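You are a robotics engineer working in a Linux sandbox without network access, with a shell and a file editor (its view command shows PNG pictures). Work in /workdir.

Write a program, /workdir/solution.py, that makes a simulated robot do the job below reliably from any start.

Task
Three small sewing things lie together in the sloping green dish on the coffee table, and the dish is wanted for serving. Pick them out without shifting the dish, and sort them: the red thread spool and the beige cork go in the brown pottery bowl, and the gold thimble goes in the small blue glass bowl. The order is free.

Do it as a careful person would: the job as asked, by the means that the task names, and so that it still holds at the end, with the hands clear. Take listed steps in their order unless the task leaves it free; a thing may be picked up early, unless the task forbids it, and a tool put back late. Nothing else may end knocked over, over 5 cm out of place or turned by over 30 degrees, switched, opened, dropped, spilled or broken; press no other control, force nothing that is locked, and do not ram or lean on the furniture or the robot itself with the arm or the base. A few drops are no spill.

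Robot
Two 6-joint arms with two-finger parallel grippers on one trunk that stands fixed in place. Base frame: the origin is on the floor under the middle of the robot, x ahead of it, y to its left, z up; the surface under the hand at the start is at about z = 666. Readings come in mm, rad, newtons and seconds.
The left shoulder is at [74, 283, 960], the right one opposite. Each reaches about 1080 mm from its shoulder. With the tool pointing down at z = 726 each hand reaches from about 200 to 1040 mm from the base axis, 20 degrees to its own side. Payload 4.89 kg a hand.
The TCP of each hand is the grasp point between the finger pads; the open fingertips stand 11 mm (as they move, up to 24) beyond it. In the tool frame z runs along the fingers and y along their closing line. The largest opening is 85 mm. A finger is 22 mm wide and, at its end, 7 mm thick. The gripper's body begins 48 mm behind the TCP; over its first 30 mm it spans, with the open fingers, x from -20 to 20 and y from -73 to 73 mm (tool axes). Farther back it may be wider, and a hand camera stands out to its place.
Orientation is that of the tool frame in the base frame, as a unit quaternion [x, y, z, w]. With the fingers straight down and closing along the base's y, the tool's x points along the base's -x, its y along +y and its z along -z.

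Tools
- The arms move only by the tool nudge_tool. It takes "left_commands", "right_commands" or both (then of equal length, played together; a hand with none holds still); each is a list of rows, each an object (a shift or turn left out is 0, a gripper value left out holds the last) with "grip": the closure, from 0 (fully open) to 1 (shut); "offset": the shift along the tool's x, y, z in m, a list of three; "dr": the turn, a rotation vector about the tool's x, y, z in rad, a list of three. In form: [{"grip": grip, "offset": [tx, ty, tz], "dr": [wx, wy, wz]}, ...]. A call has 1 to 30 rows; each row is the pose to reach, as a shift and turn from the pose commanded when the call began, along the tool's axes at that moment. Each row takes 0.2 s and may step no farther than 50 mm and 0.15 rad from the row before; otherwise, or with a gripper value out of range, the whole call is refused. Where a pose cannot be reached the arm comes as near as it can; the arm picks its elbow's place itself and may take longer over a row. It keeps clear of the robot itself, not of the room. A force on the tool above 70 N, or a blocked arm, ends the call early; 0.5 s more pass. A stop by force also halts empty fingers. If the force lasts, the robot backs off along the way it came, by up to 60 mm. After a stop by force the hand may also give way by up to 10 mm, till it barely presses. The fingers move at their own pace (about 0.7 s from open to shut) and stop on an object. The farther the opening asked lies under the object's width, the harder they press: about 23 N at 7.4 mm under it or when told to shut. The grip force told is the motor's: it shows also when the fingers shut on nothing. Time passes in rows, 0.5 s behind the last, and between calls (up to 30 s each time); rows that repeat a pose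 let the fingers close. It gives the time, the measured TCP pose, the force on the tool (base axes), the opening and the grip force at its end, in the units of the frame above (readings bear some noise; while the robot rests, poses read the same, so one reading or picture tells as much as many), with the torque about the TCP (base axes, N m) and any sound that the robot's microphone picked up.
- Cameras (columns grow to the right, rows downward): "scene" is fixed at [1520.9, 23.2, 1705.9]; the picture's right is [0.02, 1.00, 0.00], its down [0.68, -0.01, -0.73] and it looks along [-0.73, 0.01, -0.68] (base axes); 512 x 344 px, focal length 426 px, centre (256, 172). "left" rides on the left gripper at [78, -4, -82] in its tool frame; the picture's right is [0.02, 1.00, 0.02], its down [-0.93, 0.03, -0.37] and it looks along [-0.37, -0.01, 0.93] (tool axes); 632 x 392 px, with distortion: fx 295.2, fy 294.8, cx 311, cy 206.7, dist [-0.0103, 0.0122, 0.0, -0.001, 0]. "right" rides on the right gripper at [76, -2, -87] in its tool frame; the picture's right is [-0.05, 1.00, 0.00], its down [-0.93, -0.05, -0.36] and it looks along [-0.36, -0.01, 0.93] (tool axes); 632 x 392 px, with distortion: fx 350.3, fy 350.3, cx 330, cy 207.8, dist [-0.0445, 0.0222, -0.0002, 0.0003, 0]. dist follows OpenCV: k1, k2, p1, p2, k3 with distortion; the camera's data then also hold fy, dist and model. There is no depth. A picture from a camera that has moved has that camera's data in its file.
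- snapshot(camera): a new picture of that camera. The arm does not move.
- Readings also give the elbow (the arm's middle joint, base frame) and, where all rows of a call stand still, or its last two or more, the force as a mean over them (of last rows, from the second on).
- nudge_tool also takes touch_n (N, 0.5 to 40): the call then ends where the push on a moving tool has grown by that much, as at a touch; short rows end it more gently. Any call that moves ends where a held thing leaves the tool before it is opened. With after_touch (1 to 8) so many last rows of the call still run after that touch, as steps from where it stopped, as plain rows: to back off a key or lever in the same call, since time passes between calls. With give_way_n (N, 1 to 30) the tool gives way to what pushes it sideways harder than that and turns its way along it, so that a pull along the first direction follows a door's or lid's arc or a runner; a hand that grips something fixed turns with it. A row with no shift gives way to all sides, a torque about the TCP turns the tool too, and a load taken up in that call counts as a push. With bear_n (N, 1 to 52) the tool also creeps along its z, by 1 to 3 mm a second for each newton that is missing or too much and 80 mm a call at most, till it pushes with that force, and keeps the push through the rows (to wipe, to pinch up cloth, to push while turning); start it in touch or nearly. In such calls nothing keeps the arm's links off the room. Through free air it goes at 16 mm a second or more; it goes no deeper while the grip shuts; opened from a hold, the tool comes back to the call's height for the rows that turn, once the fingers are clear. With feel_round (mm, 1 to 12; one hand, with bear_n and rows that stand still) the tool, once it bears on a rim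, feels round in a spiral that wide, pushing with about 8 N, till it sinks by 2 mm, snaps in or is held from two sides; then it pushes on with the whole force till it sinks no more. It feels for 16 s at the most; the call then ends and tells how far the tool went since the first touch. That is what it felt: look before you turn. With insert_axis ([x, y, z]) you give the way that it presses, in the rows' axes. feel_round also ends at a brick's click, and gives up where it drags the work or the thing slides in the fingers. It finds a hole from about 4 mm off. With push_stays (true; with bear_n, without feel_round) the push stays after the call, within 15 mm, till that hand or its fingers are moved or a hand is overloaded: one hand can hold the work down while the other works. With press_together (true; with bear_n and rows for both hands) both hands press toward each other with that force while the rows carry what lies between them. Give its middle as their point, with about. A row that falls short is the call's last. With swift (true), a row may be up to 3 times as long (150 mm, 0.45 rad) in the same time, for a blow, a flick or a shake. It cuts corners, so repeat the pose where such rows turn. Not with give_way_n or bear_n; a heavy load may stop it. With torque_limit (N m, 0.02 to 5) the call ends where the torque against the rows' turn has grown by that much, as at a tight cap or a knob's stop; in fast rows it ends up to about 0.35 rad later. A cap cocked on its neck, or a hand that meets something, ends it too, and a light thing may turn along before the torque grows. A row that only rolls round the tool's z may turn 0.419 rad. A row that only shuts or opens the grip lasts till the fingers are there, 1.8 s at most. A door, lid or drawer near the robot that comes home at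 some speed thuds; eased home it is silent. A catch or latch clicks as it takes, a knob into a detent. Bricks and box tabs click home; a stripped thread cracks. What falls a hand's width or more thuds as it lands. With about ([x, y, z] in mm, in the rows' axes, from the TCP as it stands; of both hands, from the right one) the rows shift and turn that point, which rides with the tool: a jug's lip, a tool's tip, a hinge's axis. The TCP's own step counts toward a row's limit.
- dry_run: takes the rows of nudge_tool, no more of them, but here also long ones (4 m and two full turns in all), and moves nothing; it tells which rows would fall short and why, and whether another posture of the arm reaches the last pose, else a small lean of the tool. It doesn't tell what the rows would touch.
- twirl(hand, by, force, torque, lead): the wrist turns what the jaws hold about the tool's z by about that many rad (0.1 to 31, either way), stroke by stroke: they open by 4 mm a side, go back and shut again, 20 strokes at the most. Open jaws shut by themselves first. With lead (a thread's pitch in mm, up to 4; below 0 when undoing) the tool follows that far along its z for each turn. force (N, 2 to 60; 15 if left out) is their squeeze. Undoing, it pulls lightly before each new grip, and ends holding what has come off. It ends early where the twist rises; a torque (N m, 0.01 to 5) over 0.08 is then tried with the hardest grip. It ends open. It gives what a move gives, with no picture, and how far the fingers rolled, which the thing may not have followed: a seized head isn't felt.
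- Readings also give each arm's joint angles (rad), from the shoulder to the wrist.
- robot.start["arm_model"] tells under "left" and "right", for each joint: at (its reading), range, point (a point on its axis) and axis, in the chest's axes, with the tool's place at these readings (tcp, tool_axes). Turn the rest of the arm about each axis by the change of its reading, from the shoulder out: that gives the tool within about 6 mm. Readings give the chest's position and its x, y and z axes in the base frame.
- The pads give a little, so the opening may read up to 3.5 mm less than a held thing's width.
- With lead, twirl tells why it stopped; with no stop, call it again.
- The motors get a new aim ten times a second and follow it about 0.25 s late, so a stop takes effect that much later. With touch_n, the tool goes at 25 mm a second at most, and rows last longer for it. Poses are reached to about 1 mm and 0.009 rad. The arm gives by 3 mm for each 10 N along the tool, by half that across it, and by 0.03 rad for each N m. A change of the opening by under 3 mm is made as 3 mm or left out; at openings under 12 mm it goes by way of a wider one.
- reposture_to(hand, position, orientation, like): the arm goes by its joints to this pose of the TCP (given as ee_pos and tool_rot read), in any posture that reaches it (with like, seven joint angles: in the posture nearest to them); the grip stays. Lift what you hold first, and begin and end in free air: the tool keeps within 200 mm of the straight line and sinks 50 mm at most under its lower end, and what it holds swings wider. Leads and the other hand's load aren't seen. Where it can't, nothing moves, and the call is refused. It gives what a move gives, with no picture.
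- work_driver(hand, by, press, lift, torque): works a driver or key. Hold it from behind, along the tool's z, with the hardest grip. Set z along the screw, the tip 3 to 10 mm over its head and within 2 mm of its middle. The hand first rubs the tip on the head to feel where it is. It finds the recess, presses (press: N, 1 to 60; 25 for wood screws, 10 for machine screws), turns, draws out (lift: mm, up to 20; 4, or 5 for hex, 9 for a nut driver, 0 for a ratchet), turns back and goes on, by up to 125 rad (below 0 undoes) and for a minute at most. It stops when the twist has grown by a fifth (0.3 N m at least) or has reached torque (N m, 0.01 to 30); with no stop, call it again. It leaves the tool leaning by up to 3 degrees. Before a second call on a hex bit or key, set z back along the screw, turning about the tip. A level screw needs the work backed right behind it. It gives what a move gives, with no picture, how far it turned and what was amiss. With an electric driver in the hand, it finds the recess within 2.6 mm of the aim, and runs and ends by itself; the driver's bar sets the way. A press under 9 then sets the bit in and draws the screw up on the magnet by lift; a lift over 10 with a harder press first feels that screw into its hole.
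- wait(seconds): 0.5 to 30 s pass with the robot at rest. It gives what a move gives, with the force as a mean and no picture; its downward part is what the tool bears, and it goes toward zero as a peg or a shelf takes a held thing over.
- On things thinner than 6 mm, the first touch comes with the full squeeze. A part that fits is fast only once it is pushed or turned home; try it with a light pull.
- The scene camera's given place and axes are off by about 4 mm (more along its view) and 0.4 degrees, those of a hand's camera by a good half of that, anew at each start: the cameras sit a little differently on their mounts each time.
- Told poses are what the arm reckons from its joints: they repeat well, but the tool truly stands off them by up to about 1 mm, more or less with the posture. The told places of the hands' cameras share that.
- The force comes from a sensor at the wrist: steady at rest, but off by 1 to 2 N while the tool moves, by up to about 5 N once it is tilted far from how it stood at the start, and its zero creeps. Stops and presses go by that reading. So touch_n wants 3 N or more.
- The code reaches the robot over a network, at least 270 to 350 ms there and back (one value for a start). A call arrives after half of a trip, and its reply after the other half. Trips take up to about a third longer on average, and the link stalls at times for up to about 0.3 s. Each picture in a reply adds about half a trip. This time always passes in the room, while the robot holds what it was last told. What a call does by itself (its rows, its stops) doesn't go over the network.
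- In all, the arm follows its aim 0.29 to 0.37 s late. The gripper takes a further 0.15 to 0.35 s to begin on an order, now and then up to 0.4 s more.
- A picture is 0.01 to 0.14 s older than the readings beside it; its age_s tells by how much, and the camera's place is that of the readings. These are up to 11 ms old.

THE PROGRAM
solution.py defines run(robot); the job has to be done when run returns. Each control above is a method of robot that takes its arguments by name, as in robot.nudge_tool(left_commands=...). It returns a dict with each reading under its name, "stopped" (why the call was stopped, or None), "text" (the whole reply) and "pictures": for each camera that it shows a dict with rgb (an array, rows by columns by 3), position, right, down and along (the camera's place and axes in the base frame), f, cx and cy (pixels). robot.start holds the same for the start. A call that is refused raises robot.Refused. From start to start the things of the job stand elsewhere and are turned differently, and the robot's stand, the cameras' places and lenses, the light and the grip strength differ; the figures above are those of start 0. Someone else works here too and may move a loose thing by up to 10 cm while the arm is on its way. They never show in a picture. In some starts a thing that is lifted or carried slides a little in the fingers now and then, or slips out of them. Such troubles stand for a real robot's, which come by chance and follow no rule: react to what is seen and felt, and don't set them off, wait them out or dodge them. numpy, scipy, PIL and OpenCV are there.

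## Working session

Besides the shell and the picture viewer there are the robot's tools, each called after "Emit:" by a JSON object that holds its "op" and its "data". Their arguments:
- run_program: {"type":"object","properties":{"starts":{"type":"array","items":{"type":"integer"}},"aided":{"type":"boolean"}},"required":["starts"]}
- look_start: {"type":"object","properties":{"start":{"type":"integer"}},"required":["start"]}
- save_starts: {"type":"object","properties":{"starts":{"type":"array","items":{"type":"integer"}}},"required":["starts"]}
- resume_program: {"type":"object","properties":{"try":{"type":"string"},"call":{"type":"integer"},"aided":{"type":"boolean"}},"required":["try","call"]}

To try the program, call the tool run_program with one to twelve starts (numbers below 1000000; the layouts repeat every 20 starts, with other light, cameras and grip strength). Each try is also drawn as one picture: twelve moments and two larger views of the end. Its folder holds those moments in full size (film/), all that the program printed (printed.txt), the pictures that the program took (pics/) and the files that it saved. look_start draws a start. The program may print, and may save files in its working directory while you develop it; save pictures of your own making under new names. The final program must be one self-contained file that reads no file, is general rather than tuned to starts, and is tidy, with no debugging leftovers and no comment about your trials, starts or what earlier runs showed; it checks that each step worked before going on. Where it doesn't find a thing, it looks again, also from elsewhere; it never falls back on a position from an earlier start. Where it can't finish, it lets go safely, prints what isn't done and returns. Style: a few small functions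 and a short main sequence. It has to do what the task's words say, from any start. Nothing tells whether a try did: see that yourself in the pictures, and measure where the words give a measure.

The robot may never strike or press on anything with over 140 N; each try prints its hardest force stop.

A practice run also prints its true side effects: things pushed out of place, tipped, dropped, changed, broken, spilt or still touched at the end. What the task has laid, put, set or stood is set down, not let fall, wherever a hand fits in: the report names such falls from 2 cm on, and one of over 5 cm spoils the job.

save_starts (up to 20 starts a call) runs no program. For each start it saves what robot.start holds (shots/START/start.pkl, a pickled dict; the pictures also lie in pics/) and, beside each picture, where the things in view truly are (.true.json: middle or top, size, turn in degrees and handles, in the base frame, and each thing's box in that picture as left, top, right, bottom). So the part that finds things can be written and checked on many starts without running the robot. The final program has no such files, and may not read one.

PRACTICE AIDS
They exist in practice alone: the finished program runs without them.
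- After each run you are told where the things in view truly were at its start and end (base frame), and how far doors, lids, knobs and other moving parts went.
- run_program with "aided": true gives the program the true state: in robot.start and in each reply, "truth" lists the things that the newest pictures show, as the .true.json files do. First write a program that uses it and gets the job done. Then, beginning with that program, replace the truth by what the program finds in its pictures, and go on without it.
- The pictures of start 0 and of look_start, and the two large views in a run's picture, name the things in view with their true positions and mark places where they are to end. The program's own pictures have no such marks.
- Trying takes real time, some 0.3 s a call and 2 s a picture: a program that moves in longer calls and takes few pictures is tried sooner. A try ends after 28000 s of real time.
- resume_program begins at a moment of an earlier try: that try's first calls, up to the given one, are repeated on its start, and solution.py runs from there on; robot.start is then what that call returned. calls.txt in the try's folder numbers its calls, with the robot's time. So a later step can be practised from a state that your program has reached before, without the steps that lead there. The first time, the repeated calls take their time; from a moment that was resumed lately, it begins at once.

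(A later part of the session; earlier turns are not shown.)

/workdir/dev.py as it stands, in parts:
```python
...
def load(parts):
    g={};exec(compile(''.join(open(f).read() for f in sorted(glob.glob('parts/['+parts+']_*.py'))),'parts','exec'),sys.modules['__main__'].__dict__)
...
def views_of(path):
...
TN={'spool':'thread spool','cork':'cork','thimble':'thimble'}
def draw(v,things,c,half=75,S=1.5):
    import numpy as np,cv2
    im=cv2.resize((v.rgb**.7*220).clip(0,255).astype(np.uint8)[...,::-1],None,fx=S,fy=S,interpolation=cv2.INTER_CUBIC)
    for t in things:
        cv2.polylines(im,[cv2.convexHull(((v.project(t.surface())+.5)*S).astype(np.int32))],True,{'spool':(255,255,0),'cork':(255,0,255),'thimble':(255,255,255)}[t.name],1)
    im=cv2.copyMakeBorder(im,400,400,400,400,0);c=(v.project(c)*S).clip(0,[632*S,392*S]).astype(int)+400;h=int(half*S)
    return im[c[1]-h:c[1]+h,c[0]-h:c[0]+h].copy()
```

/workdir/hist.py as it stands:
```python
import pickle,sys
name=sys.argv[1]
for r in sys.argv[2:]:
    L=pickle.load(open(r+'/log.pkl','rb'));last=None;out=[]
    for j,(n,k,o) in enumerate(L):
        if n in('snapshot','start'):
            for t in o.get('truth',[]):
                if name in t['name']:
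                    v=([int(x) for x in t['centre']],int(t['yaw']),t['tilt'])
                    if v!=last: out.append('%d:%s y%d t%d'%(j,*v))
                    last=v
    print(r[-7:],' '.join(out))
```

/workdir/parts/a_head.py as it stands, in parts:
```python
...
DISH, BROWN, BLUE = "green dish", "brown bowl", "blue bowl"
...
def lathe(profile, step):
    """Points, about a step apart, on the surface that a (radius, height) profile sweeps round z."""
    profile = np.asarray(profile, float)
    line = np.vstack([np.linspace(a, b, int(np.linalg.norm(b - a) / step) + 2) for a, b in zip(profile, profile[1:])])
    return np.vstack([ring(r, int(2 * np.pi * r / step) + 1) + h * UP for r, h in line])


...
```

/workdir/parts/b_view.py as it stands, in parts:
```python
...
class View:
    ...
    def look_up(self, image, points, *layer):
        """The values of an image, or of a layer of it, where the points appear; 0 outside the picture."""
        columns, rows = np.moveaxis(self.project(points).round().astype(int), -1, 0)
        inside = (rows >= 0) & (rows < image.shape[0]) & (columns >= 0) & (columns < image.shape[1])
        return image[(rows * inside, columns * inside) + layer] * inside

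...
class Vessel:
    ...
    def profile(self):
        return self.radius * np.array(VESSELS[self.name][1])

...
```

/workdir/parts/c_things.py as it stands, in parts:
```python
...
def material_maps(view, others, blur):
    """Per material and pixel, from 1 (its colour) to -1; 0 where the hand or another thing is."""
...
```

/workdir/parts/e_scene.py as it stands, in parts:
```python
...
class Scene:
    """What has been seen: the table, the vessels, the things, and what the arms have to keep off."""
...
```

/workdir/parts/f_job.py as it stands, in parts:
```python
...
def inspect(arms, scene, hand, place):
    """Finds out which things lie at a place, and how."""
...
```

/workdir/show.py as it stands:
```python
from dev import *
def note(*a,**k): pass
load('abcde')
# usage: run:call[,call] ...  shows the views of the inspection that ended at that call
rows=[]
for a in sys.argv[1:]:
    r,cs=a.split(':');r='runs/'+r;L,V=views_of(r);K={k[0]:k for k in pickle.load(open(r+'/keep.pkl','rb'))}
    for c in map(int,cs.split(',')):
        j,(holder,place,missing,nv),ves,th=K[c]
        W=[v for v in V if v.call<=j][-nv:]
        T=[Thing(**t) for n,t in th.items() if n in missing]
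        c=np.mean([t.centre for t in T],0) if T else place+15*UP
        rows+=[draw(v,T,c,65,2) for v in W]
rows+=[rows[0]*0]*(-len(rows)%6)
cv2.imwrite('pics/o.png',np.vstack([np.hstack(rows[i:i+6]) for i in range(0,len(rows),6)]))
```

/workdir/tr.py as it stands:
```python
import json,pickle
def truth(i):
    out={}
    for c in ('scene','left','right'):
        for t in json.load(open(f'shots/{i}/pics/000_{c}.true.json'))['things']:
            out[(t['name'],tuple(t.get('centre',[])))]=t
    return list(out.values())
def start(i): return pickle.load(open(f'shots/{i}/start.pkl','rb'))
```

Emit:
{"op": "run_program", "data": {"starts": [1,5,8,9,11,14], "aided": true}}

```text
start 1: the program ran to its end; ended at 514 s after 223 calls; force stops 0; side effects: none; picture: runs/010_start1/film.png
truly, at the start (base frame, mm): thread spool middle [782.0, -153.0, 700.0], turned 90.0 degrees; porridge bowl middle [371.0, -248.0, 702.0], turned 8.0 degrees; cork middle [818.0, -157.0, 693.0], turned 89.0 degrees; thimble middle [800.0, -134.0, 686.0], turned -174.0 degrees; tea light bowl middle [529.0, 222.0, 698.0], turned -138.0 degrees; pebble middle [701.0, 0.0, 684.0], turned 91.0 degrees; candlestick middle [883.0, 159.0, 765.0], turned 76.0 degrees; pebble middle [796.0, 4.0, 684.0], turned -156.0 degrees; glazed dish middle [800.0, -152.0, 694.0], turned 91.0 degrees
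truly, at the end (base frame, mm): thread spool middle [370.0, -264.0, 692.0], turned 119.0 degrees; porridge bowl middle [371.0, -248.0, 702.0], turned 8.0 degrees; cork middle [361.0, -229.0, 689.0], turned -154.0 degrees; thimble middle [530.0, 218.0, 686.0], turned -100.0 degrees; tea light bowl middle [529.0, 222.0, 698.0], turned -138.0 degrees
truly, parts that move: table lamp switch turns from 0 (shut) to 20 (open) degrees: -0 at the start, -0 to -0 on the way, -0 at the end
Trouble: the spool was dropped on purpose
Trouble: the cork was dropped on purpose
Trouble: the fingers met something on the way to the cork
Trouble: the thimble was dropped on purpose
The spool is in the brown bowl.
The cork is in the brown bowl.
The thimble is in the blue bowl.

start 5: the program ran to its end; ended at 494 s after 215 calls; force stops 0; side effects: none; picture: runs/010_start5/film.png
truly, at the start (base frame, mm): thread spool middle [821.0, 190.0, 703.0], turned 176.0 degrees; porridge bowl middle [878.0, -211.0, 705.0], turned 97.0 degrees; cork middle [819.0, 228.0, 695.0], turned -169.0 degrees; thimble middle [800.0, 213.0, 690.0], turned -122.0 degrees; tea light bowl middle [627.0, -68.0, 701.0], turned 85.0 degrees; candlestick middle [527.0, 328.0, 771.0], turned 167.0 degrees; pebble middle [590.0, 217.0, 686.0], turned -95.0 degrees; pebble middle [635.0, 132.0, 686.0], turned -130.0 degrees; table lamp middle [795.0, 429.0, 900.0], turned 176.0 degrees; table lamp switch middle [838.0, 332.0, 744.0], turned to -0.0 degrees (shut 0.0, open 20.0); reading glasses middle [508.0, 516.0, 690.0], turned -98.0 degrees
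truly, at the end (base frame, mm): thread spool middle [890.0, -207.0, 694.0], turned -101.0 degrees; porridge bowl middle [876.0, -210.0, 705.0], turned 97.0 degrees; cork middle [875.0, -242.0, 698.0], turned 115.0 degrees; thimble middle [805.0, 223.0, 690.0], turned -15.0 degrees; tea light bowl middle [627.0, -68.0, 701.0], turned 85.0 degrees
truly, parts that move: table lamp switch turns from 0 (shut) to 20 (open) degrees: -0 at the start, -0 to -0 on the way, -0 at the end
Trouble: the spool was dropped on purpose
Trouble: the cork was dropped on purpose
The spool is in the brown bowl.
The cork is in the brown bowl.
Not done: the thimble was not seen in the blue bowl.

start 8: the program ran to its end; ended at 383 s after 164 calls; force stops 0; side effects: none; picture: runs/010_start8/film.png
truly, at the start (base frame, mm): thread spool middle [761.0, -139.0, 663.0], turned 90.0 degrees; porridge bowl middle [375.0, -187.0, 664.0], turned 25.0 degrees; cork middle [793.0, -153.0, 656.0], turned 104.0 degrees; thimble middle [789.0, -127.0, 650.0], turned -60.0 degrees; tea light bowl middle [550.0, 117.0, 660.0], turned -151.0 degrees; pebble middle [739.0, 89.0, 647.0], turned 176.0 degrees; pebble middle [732.0, 27.0, 647.0], turned 72.0 degrees; glazed dish middle [778.0, -138.0, 657.0], turned 90.0 degrees; candlestick middle [898.0, 211.0, 726.0], turned 136.0 degrees
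truly, at the end (base frame, mm): thread spool middle [364.0, -194.0, 654.0], turned -114.0 degrees; porridge bowl middle [375.0, -187.0, 664.0], turned 25.0 degrees; cork middle [372.0, -168.0, 654.0], turned 163.0 degrees; thimble middle [548.0, 128.0, 649.0], turned 106.0 degrees; tea light bowl middle [550.0, 117.0, 660.0], turned -151.0 degrees
truly, parts that move: table lamp switch turns from 0 (shut) to 20 (open) degrees: -0 at the start, -0 to -0 on the way, -0 at the end
Trouble: the spool was dropped on purpose
Trouble: the cork was dropped on purpose
Trouble: the thimble was dropped on purpose
The spool is in the brown bowl.
The cork is in the brown bowl.
The thimble is in the blue bowl.

start 9: the program ran to its end; ended at 520 s after 231 calls; force stops 0; side effects: none; picture: runs/010_start9/film.png
truly, at the start (base frame, mm): thread spool middle [778.0, -108.0, 684.0], turned 94.0 degrees; porridge bowl middle [397.0, -182.0, 686.0], turned 131.0 degrees; cork middle [812.0, -107.0, 677.0], turned 96.0 degrees; thimble middle [797.0, -90.0, 671.0], turned 177.0 degrees; tea light bowl middle [577.0, 155.0, 682.0], turned -155.0 degrees; pebble middle [722.0, 119.0, 667.0], turned 158.0 degrees; glazed dish middle [795.0, -105.0, 678.0], turned 96.0 degrees; table lamp switch middle [918.0, -98.0, 724.0], turned to -0.0 degrees (shut 0.0, open 20.0); candlestick middle [869.0, 261.0, 746.0], turned 58.0 degrees; pebble middle [779.0, 60.0, 667.0], turned 71.0 degrees; table lamp middle [1004.0, -40.0, 878.0], turned 96.0 degrees
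truly, at the end (base frame, mm): thread spool middle [411.0, -179.0, 675.0], turned 162.0 degrees; porridge bowl middle [397.0, -182.0, 686.0], turned 131.0 degrees; cork middle [381.0, -168.0, 673.0], turned 12.0 degrees; thimble middle [814.0, -1.0, 663.0], turned 94.0 degrees; tea light bowl middle [577.0, 155.0, 682.0], turned -155.0 degrees
truly, parts that move: table lamp switch turns from 0 (shut) to 20 (open) degrees: -0 at the start, -0 to -0 on the way, -0 at the end
Trouble: the spool was dropped on purpose
Trouble: the cork was dropped on purpose
Trouble: the thimble was dropped on purpose
The spool is in the brown bowl.
The cork is in the brown bowl.
Not done: the thimble was not seen in the blue bowl.

start 11: the program ran to its end; ended at 514 s after 215 calls; force stops 0; side effects: none; picture: runs/010_start11/film.png
truly, at the start (base frame, mm): thread spool middle [767.0, -97.0, 674.0], turned 91.0 degrees; porridge bowl middle [473.0, 193.0, 677.0], turned -24.0 degrees; cork middle [800.0, -107.0, 667.0], turned 125.0 degrees; thimble middle [797.0, -82.0, 662.0], turned -30.0 degrees; tea light bowl middle [395.0, -15.0, 673.0], turned -112.0 degrees; glazed dish middle [785.0, -94.0, 668.0], turned 94.0 degrees; table lamp switch middle [907.0, -92.0, 714.0], turned to -0.0 degrees (shut 0.0, open 20.0); pebble middle [676.0, 13.0, 658.0], turned 66.0 degrees; pebble middle [731.0, 63.0, 658.0], turned 124.0 degrees
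truly, at the end (base frame, mm): thread spool middle [479.0, 181.0, 666.0], turned -60.0 degrees; porridge bowl middle [473.0, 193.0, 677.0], turned -24.0 degrees; cork middle [462.0, 213.0, 666.0], turned -162.0 degrees; thimble middle [392.0, -15.0, 662.0], turned -105.0 degrees; tea light bowl middle [395.0, -15.0, 673.0], turned -112.0 degrees
truly, parts that move: table lamp switch turns from 0 (shut) to 20 (open) degrees: -0 at the start, -0 to -0 on the way, -0 at the end
Trouble: the spool was dropped on purpose
Trouble: the cork was dropped on purpose
Trouble: the thimble was dropped on purpose
The spool is in the brown bowl.
The cork is in the brown bowl.
The thimble is in the blue bowl.

start 14: the program ran to its end; ended at 696 s after 282 calls; force stops 0; side effects: none; picture: runs/010_start14/film.png
truly, at the start (base frame, mm): thread spool middle [732.0, -249.0, 671.0], turned 82.0 degrees; porridge bowl middle [451.0, -296.0, 673.0], turned -95.0 degrees; cork middle [762.0, -264.0, 664.0], turned -6.0 degrees; thimble middle [757.0, -232.0, 658.0], turned -177.0 degrees; tea light bowl middle [556.0, 247.0, 669.0], turned -130.0 degrees; glazed dish middle [749.0, -249.0, 665.0], turned 84.0 degrees; table lamp switch middle [869.0, -267.0, 710.0], turned to -0.0 degrees (shut 0.0, open 20.0); table lamp middle [964.0, -228.0, 862.0], turned 84.0 degrees; pebble middle [672.0, -86.0, 655.0], turned 131.0 degrees; pebble middle [738.0, -105.0, 655.0], turned 171.0 degrees; candlestick middle [858.0, 53.0, 731.0], turned 29.0 degrees
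truly, at the end (base frame, mm): thread spool middle [542.0, -258.0, 663.0], turned 145.0 degrees; porridge bowl middle [451.0, -296.0, 673.0], turned -95.0 degrees; cork middle [457.0, -296.0, 660.0], turned -109.0 degrees; thimble middle [556.0, 247.0, 660.0], turned 136.0 degrees; tea light bowl middle [556.0, 247.0, 669.0], turned -130.0 degrees
truly, parts that move: table lamp switch turns from 0 (shut) to 20 (open) degrees: -0 at the start, -0 to -0 on the way, -0 at the end
Trouble: the spool was dropped on purpose
Trouble: the cork was dropped on purpose
Trouble: the thimble was dropped on purpose
Trouble: the fingers did not close on the thimble
Trouble: something is in the way in the brown bowl
Trouble: something is in the way in the brown bowl
Trouble: something is in the way in the brown bowl
Trouble: something is in the way in the brown bowl
Trouble: something is in the way in the brown bowl
Trouble: something is in the way in the brown bowl
Trouble: something is in the way in the brown bowl
Not done: the spool was not seen in the brown bowl.
The cork is in the brown bowl.
The thimble is in the blue bowl.
```

```bash
cd /workdir && python rep.py runs/010_start{5,9,14} | grep -v "on purpose" | cut -c1-600 | awk '!(/something is in/ && n++>0)'; python rep.py -b runs/010_start{1,8,11} | grep -v -e "on purpose" -e inject| cut -c1-500
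```

```text
== runs/010_start5 216 glazed dish 0mm 0deg@211; porridge bowl 2mm 0deg@215
   22:gr s0.36/1 c0.58/1 t0.40/2 | 38:No | 61:No s0.61/3 | 73:br | 84:br s0.63/2 | 90:gr c0.64/2 t0.26/3 | 106:gr c0.88/2 t0.25/1 | 118:br s0.61/1 | 129:br s0.62/2 c0.58/4 | 135:gr MISSED-thimble | 158:gr MISSED-thimble | 162:br s0.61/2 c0.58/3 | 166:bl | 170:br s0.63/1 c0.49/4 | 174:br s0.63/2 c0.57/4 | 180:gr MISSED-thimble | 203:gr MISSED-thimble | 207:br s0.63/2 c0.59/3 | 211:bl
   22 r spool lean41 gdafrsa 8. 9. 5. 5.8 3.8 2.5 60. grip 29.2/30.1
   ![32] TROUBLE injected drop [841.3 8.3 806.7 1.9 0.0 -0.4]
   ![55] stray [935. 40. 681.] 6.0
   61 r spool lean21 gdafrsa 8. 9. 5. 2.5 20. 104.9 -99. grip 44.9/44.5 > lean17 fall 0. free 20. c1.5 touch-3.1 c1.4 rel 44.9
   90 r cork lean29 gdafrsa 8. 9. 5. 0.9 5.9 6.9 39. grip 26.4/28.0
   ![100] TROUBLE injected drop [826.4 97.1 805.4 1.0 -0.0 -0.3]
   106 r cork lean29 gdafrsa 5. 0. 0. 1.1 -1.4 1.4 60. grip 26.8/28.1 > lean11 fall 1.7 free 5. c1.4 touch-3.4 c1.4 rel 26.8
   ![152] stray [ 200. -750. 680.] 0.0
   ![152] stray [ 200. -750. 680.] 0.0
   ![152] stray [ 200. -750. 680.] 0.0
   ![197] stray [580. 420. 682.] 0.0
   ![197] stray [ 200. -750. 682.] 0.0
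   ![197] stray [ 200. -750. 682.] 0.0
== runs/010_start9 232 glazed dish 0mm 0deg@227
   22:gr s0.33/1 c0.59/4 t0.31/48 | 36:br | 59:No s0.49/3 | 71:br | 82:br s0.67/1 | 89:gr c0.74/2 t0.39/2 | 105:No c0.77/1 | 117:br s0.65/2 | 128:br s0.68/1 c0.49/2 | 134:gr t0.29/1 | 150:No | 173:gr MISSED-thimble | 177:br s0.69/1 c0.54/2 | 181:bl | 185:br s0.68/1 c0.54/2 | 189:br s0.69/1 c0.51/3 | 195:No | 219:gr MISSED-thimble | 223:br s0.68/1 c0.55/3 | 227:bl
   22 r spool lean33 gdafrsa 8. 6.5 5. 2.4 3.1 6.0 60. grip 28.3/29.9
   ![32] TROUBLE injected drop [ 442.3 -147.4 788.9 1.0 0.0 0.1]
   ![53] stray [ 475. -120. 664.] 6.0
   59 l spool lean18 gdafrsa 5. 6.5 0. 1.8 20. 109.4 60. grip 44.4/43.6 > lean11 fall 0.0 free 20. c1.5 touch-1.6 c1.5 rel 43.9
   89 r cork lean24 gdafrsa 3. 9. 5. 1.3 3.9 1.9 32.7 grip 25.9/27.5
   ![99] TROUBLE injected drop [ 516.3 -167.9 790.6 -0.3 0.0 -0. ]
   105 r cork lean0 gdafrsa 8. 9. 0. 2.6 20. 106.0 60. grip 29.3/29.7 > lean18 fall 3.8 free 3.8 c1.6 c0.5 rel 29.3
   134 r thimble lean21 gdafrsa 5. 4.5 5. 1.0 20. 0.4 26.5 grip 19.7/18.8
   ![144] TROUBLE injected drop [666.9 68.3 789.6 1.0 -0.0 -0.0]
   ![167] stray [815. 10. 664.] 0.4
   ![167] stray [ 370. -145. 664.] 0.0
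   ![167] stray [ 200. -750. 664.] 0.0
   ![213] stray [815. 10. 665.] 0.4
   ![213] stray [ 505. -520. 665.] 0.0
   ![213] stray [ 370. -145. 665.] 9.7e-05
== runs/010_start14 283 glazed dish 0mm 0deg@273
   22:gr s0.35/1 c0.77/1 t0.41/3 | 38:No MISSED-spool | 61:No MISSED-spool | 67:gr c0.78/1 t0.45/2 | 73:gr c0.76/1 t0.34/2 | 77:br | 82:bl | 89:gr c0.76/2 t0.34/2 | 103:br c0.57/2 | 109:gr t0.18/1 | 125:No t0.54/1 | 139:No t0.50/1 | 151:bl | 163:bl t0.48/1 | 170:No MISSED-spool | 193:No s0.40/2 | 205:br c0.43/1 | 214:br c0.52/2 | 223:br c0.53/2 | 232:br c0.55/2 | 241:br c0.58/1 | 250:br c0.58/1 | 259:br c0.46/1 | 273:br c0.45/1 | 278:bl t0.48/1
   22 r spool lean17 gdafrsa 8. 6.5 0. 7.1 3.7 0.4 34.6 grip 28.3/29.7
   ![32] TROUBLE injected drop [ 555.1 -279.4 775.4 -0. 0.0 0.0]
   ![55] stray [ 540. -260. 650.] 6.0
   ![61] stray [ 740. -285. 650.] 1.1
   ![67] stray [ 200. -750. 650.] 0.0
   89 r cork lean32 gdafrsa 8. 9. 5. 3.0 6.2 1.7 38.0 grip 25.2/27.0
   ![99] TROUBLE injected drop [ 471.4 -329.4 776.2 -1.0 0.1 -0.1]
   109 r thimble lean26 gdafrsa 8. 6.5 5. 0.9 20. 1.0 29.2 grip 20.4/17.8
   ![119] TROUBLE injected drop [585.8 205.6 777.4 1.3 -0.0 0.1]
   125 r thimble lean0 gdafrsa 8. 9. 0. 2.2 20. 0.8 60. grip 0.0/19.2
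   ![132] TROUBLE the fingers did not close on the thimble
   139 r thimble lean0 gdafrsa 8. 9. 0. 2.5 20. 0.2 60. grip 19.6/19.8 > lean0 fall 4.4 free 20. c2.8 c4.6 rel 18.8
   ![187] stray [ 540. -260. 651.] 6.0
   193 r spool lean0 gdafrsa 8. 13. 0. 7.9 20. 1.0 60. grip 28.3/28.4 > lean6 fall 0. free -3.5 c0.5 touch-31.2
   ![209] TROUBLE something is in the way in the brown bowl > lean6 fall 0. free -4.4 c0.5 touch-32.6
== runs/010_start1 224 glazed dish 0mm 0deg@217
   22:gr s0.45/2 c0.74/1 t0.29/3 | 38:No s0.62/1 | 50:br | 61:br s0.66/1 | 67:gr c0.73/2 t0.35/2 | 81:br s0.66/1 | 104:No c0.78/1 | 116:No c0.73/1 | 128:br s0.67/1 | 139:br s0.71/2 c0.61/2 | 145:gr t0.41/2 | 161:No | 184:No t0.61/1 | 196:bl | 207:bl t0.61/1 | 211:br s0.71/2 c0.57/3 | 215:br s0.70/1 c0.63/3 | 219:bl t0.62/1
   ![98] stray [ 490. -245. 680.] 6.0
   ![109] TROUBLE the fingers met something on the way to the cork
   ![178] stray [690. 365. 680.] 2.1
== runs/010_start8 165 glazed dish 0mm 0deg@160
   22:gr s0.52/1 c0.70/2 t0.45/2 | 36:br | 59:No s0.58/1 | 71:br | 82:br s0.64/1 | 89:gr c0.67/2 t0.34/2 | 103:br s0.61/2 c0.65/3 | 109:gr t0.32/1 | 125:No t0.45/1 | 137:bl | 148:bl t0.51/1 | 152:br s0.65/2 c0.65/4 | 156:br s0.67/1 c0.66/1 | 160:bl t0.49/1
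   ![53] stray [645. -5. 643.] 5.9
== runs/010_start11 216 glazed dish 0mm 0deg@211
   22:gr s0.55/2 c0.83/2 t0.16/52 | 39:No | 62:gr s0.53/1 c0.78/2 t0.18/2 | 74:br | 85:br s0.69/2 | 91:gr c0.74/2 t0.24/0 | 107:No c0.74/1 | 119:br s0.70/3 | 130:br s0.70/3 c0.38/2 | 136:gr t0.27/2 | 152:No | 175:gr t0.10/3 | 188:bl | 199:bl t0.18/2 | 203:br s0.68/3 c0.38/3 | 207:br s0.66/3 c0.37/2 | 211:bl t0.17/3
   ![56] stray [ 775. -125. 654.] 0.2
   ![56] stray [ 775. -460. 654.] 0.0
   ![56] stray [ 200. -750. 654.] 0.0
   ![169] stray [ 775. -130. 654.] 0.2
   ![169] stray [ 200. -750. 654.] 0.0
   ![169] stray [ 200. -750. 654.] 0.0
```

```bash
cd /workdir && sed -i 's/draw(v,T,c,65,2)/draw(v,T,c,100,1.3)/' show.py && python show.py 010_start5:135 010_start9:22 010_start11:22,175 010_start14:61,193,125 010_start1:104; python hist.py thimble runs/010_start14 runs/010_start5 | cut -c1-400;  python hist.py spool runs/010_start14 | cut -c1-200; python hist.py cork runs/010_start1 | cut -c1-300
```

```text
start14 0:[757, -232, 658] y-177 t97 121:[613, 145, 652] y138 t0 135:[523, 141, 652] y137 t0 149:[538, 278, 759] y137 t12 151:[506, 290, 761] y136 t27 153:[556, 248, 760] y137 t1 156:[556, 247, 660] y136 t0
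_start5 0:[800, 213, 690] y-122 t97 34:[800, 213, 690] y-121 t97 102:[805, 223, 690] y-15 t97
start14 0:[732, -249, 671] y82 t0 34:[540, -260, 663] y140 t180 203:[488, -283, 765] y153 t167 205:[521, -297, 762] y153 t152 207:[439, -286, 759] y-165 t170 212:[453, -252, 759] y-166 t162 214:[483, 
_start1 0:[818, -157, 693] y89 t0 79:[495, -247, 682] y63 t94 126:[406, -262, 791] y52 t106 128:[439, -248, 791] y48 t117 130:[379, -259, 791] y-136 t73 133:[360, -227, 694] y-136 t73 137:[361, -229, 689] y-154 t94
```

View /workdir/pics/o.png

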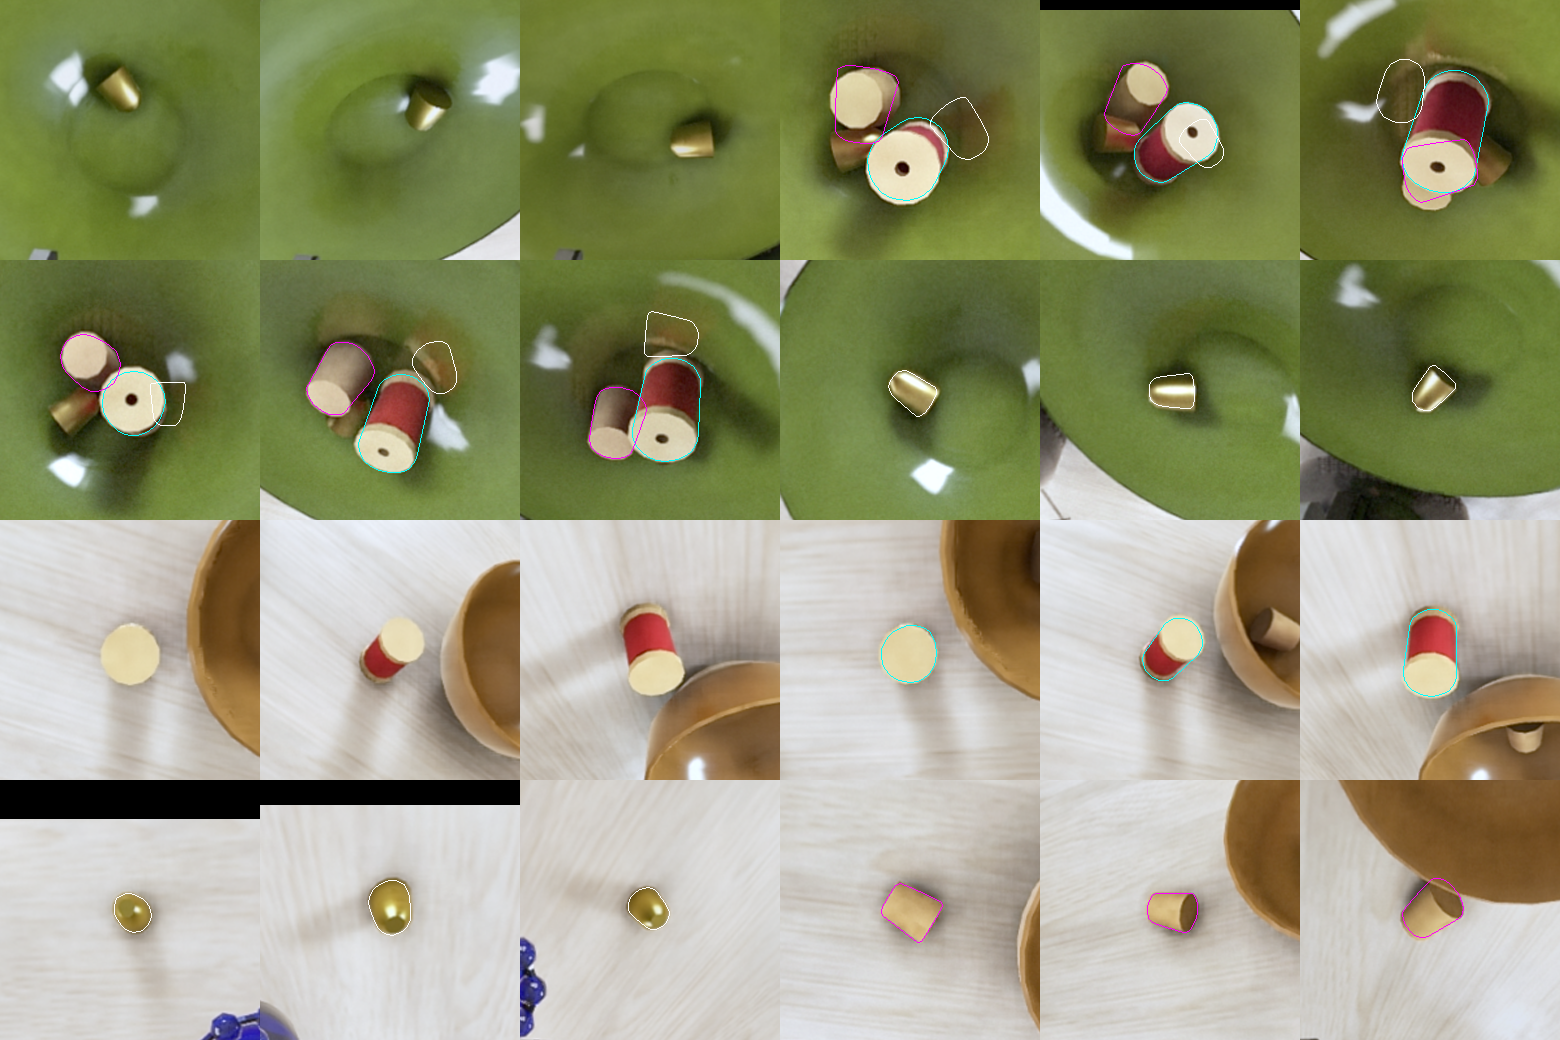

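```bash
cd /workdir && cat > maps.py <<'E'
from dev import *
def note(*a,**k): pass
load('abcdef')
import __main__ as M
rows=[]
def heat(v,m,lo,hi,c):
    keep=v.rgb;v.rgb=(cv2.applyColorMap((((m-lo)/(hi-lo)).clip(0,1)*255).astype(np.uint8),cv2.COLORMAP_TURBO)[...,::-1]/220.)**(1/.7)
    im=draw(v,[],c,90,1);v.rgb=keep;return im
for a in sys.argv[1:]:
    r,c,name=a.split(':');r='runs/'+r;L,V=views_of(r);K={k[0]:k for k in pickle.load(open(r+'/keep.pkl','rb'))}
    j,(holder,place,missing,nv),ves,th=K[int(c)]
    W=[v for v in V if v.call<=j][-nv:]
    sc=Scene.__new__(Scene);sc.vessels={n:Vessel(n,f,R,1) for n,(f,R) in ves.items()};sc.table=sc.vessels[DISH].foot[2];sc.scale=sc.vessels[DISH].radius/105;sc.things={};sc.first_views=V[:6]
    M.look_at=lambda *a,**k:W; M.update_vessel=lambda *a:True
    class A: held=None
    inspect(A,sc,'x',ves[holder][0] if holder else place)
    T={};[T.update(v.truth) for v in W];c=np.array(T[TN[name]]['centre'])
    print(a,{n:round(t.score,2) for n,t in sc.things.items()},[round(float(np.median(v.look_up(v.redness,sc.vessels[DISH].foot+lathe(sc.vessels[DISH].profile()[:-2],8)))),2) for v in W])
    row=[]
    for v in W:
        m=material_maps(v,[t for n,t in sc.things.items() if n!=name],1.5)
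        row+=[draw(v,list(sc.things.values()),c,90,1),heat(v,v.redness,-.4,.6,c) if name=='thimble' else heat(v,m[...,0],-1,1,c),heat(v,m[...,2 if name=='thimble' else 1],-1,1,c)]
    rows.append(np.hstack(row+[row[0]*0]*(9-len(row))))
cv2.imwrite('pics/o.png',np.vstack(rows))
E
python maps.py 010_start5:135:thimble 010_start9:22:thimble 010_start11:22:thimble 010_start11:175:thimble 010_start14:61:spool; grep -E "^\[(104|10[5-9]|11[0-6])\]" runs/010_start1/notes.txt | grep -v -e found -e inspect| cut -c1-230
```

```text
010_start5:135:thimble {} [-0.21, -0.2, -0.15]
010_start9:22:thimble {'spool': np.float64(0.33), 'cork': np.float64(0.59), 'thimble': np.float64(0.31)} [-0.09, -0.08, -0.05]
010_start11:22:thimble {'spool': np.float64(0.55), 'cork': np.float64(0.83), 'thimble': np.float64(0.16)} [-0.16, -0.07, -0.11]
010_start11:175:thimble {'thimble': np.float64(0.1)} [-0.21, -0.2, -0.2]
010_start14:61:spool {} [-0.09, 0.0, 0.0]
[104] grasp right cork 23.74382276525715 [ 495.01 -245.97  696.27    1.22    0.      0.  ] 46.0270625686367 30.0270625686367 gap depth aside floor room slant access [  8.     9.     0.     2.98  20.   105.07  60.  ]
[109] stopped stopped in row 21 (right hand): the force on the tool changed by as much as was asked; the commanded pose now lies on the row's line, as far along as the tool got 46.5 [0.1, -0.6, 0.4]
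[109] lowered [ -0.29  -0.17 -12.73] True
[109] TROUBLE the fingers met something on the way to the cork
[116] grasp right cork 20.711578834302145 [ 494.95 -245.7   696.74   -0.35    0.      0.  ] 43.88017804404153 27.88017804404153 gap depth aside floor room slant access [ 8.    9.    0.    3.28 20.    3.7  60.  ]
```

View /workdir/pics/o.png

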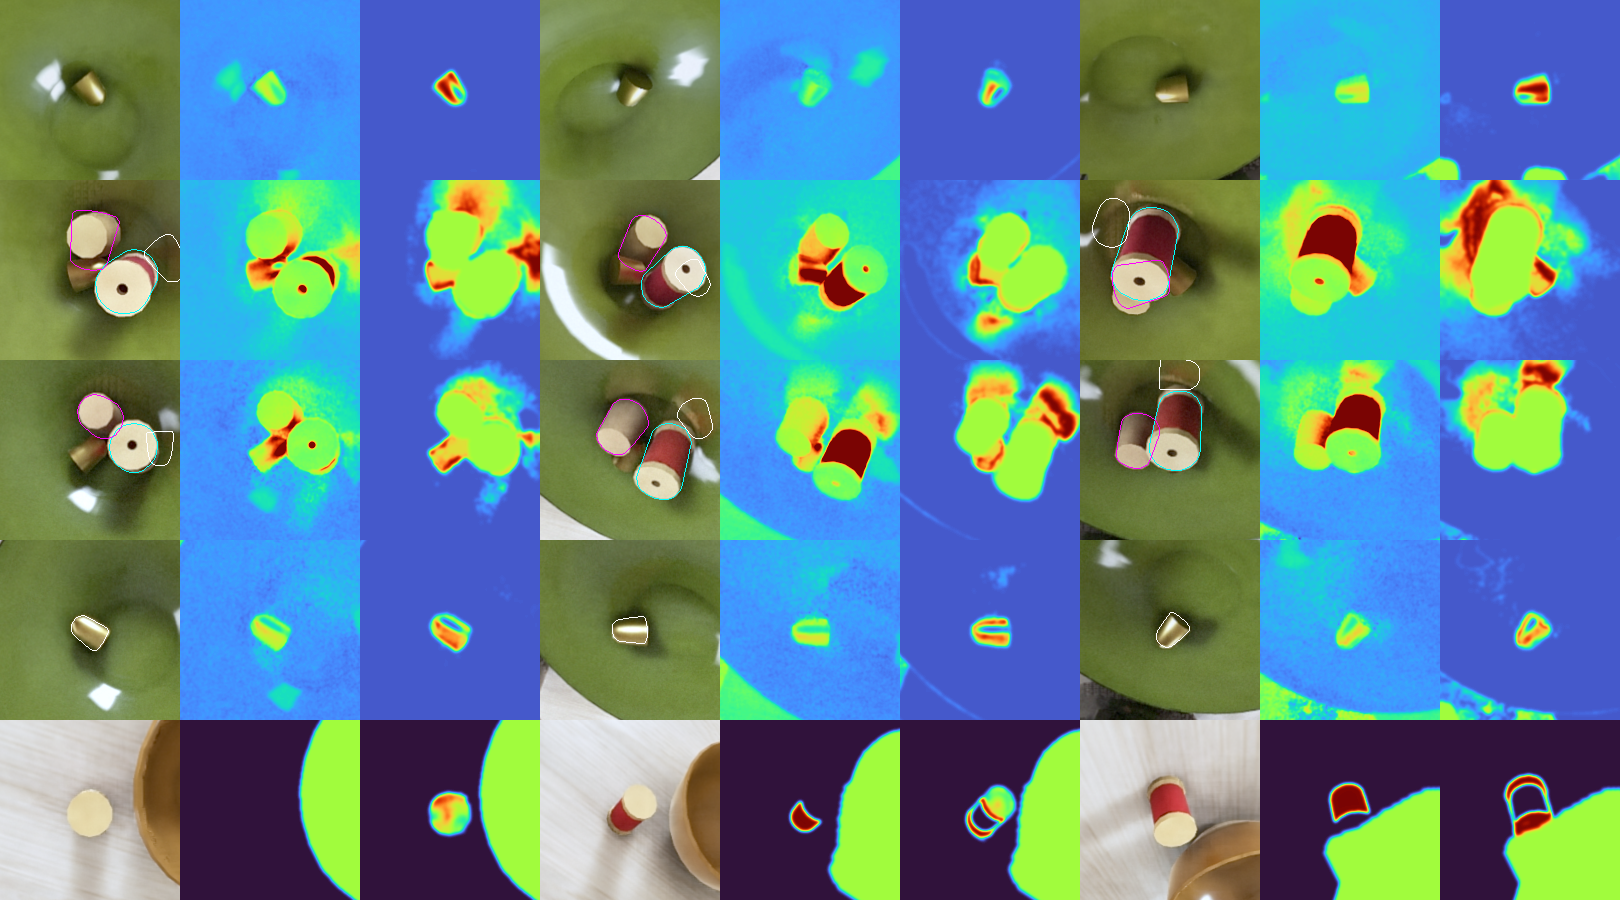

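```bash
cd /workdir && cat > solution.py <<'E'
def run(robot):
    for c in ("scene", "right"):
        o = robot.snapshot(camera=c)
        print([(t["name"], t["centre"]) for t in o["truth"] if "dish" in t["name"]])
E
python - <<'E'
import pickle
L=pickle.load(open('/workdir/runs/009_start18/log.pkl','rb'))
for j in range(23,31):
    o=L[j][2]
    if 'left_ee_pos' in o: print(j,L[j][0],o['left_ee_pos'],o['left_opening'],o['left_wrist_force'],o['left_torque'])
E
grep -m1 grasp runs/009_start18/notes.txt | cut -c1-120
```

```text
23 nudge_tool [495.2, -10.3, 788.0] 85.2 [-0.6, 3.6, 0.7] [-0.35, -0.03, -0.01]
24 nudge_tool [495.3, -10.5, 788.4] 45.3 [-0.8, 3.7, 1.0] [-0.34, -0.05, -0.01]
26 nudge_tool [505.8, -68.0, 722.2] 45.3 [-1.0, 3.6, 1.2] [-0.33, -0.06, 0.03]
27 nudge_tool [510.4, -94.4, 692.6] 45.3 [-0.8, 3.6, 1.0] [-0.34, -0.05, 0.01]
28 nudge_tool [510.3, -94.3, 692.5] 29.1 [-0.8, 3.6, 1.1] [-0.34, -0.03, 0.0]
29 nudge_tool [495.3, -9.8, 787.8] 29.1 [-0.6, 3.5, 1.2] [-0.3, -0.03, -0.01]
30 nudge_tool [639.2, 87.2, 788.6] 29.1 [-0.1, -1.2, 0.4] [0.17, -0.01, -0.02]
[22] grasp left spool 32.6408612402277 [510.53 -94.47 692.66  -1.4   -0.13   0.72] 45.57211922872931 29.572119228729314 
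```

Emit:
{"op": "resume_program", "data": {"try": "009_start18", "call": 28, "aided": true}}

```text
start 18: the program ran to its end; ended at 65 s after 2 calls; force stops 0; side effects: spool is still touched; picture: runs/011_start18/film.png
truly, at the start (base frame, mm): thread spool middle [512.0, -101.0, 685.0], turned 1.0 degrees; porridge bowl middle [633.0, 127.0, 687.0], turned -37.0 degrees; cork middle [507.0, -136.0, 677.0], turned -79.0 degrees; thimble middle [527.0, -122.0, 677.0], turned 49.0 degrees; tea light bowl middle [952.0, 51.0, 684.0], turned -31.0 degrees; table lamp switch middle [507.0, -243.0, 725.0], turned to -0.0 degrees (shut 0.0, open 20.0); table lamp middle [558.0, -335.0, 880.0], turned 1.0 degrees; glazed dish middle [513.0, -119.0, 678.0], turned 1.0 degrees
truly, at the end (base frame, mm): thread spool middle [511.0, -101.0, 685.0], turned 1.0 degrees; porridge bowl middle [633.0, 127.0, 687.0], turned -37.0 degrees; cork middle [507.0, -136.0, 677.0], turned -79.0 degrees; thimble middle [527.0, -122.0, 677.0], turned 49.0 degrees; tea light bowl middle [952.0, 51.0, 684.0], turned -31.0 degrees; glazed dish middle [513.0, -119.0, 678.0], turned 1.0 degrees; table lamp switch middle [507.0, -243.0, 725.0], turned to -0.0 degrees (shut 0.0, open 20.0); pebble middle [695.0, -64.0, 668.0], turned 68.0 degrees; pebble middle [735.0, -113.0, 668.0], turned 74.0 degrees; table lamp middle [558.0, -335.0, 880.0], turned 1.0 degrees; candlestick middle [868.0, -247.0, 751.0], turned -20.0 degrees
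truly, parts that move: table lamp switch turns from 0 (shut) to 20 (open) degrees: -0 at the start, -0 to -0 on the way, -0 at the end
[('glazed dish', [513.0, -119.0, 678.0])]
[('glazed dish', [513.0, -119.0, 678.0])]
```

```bash
cd /workdir && python -c "
import cv2
im=cv2.imread('runs/011_start18/film.png');print(im.shape)
cv2.imwrite('pics/o.png',im[-400:])"; ls runs/011_start18/film | tail -3
```

```text
(1000, 1280, 3)
09_62s.png
10_65s.png
11_65s.png
```

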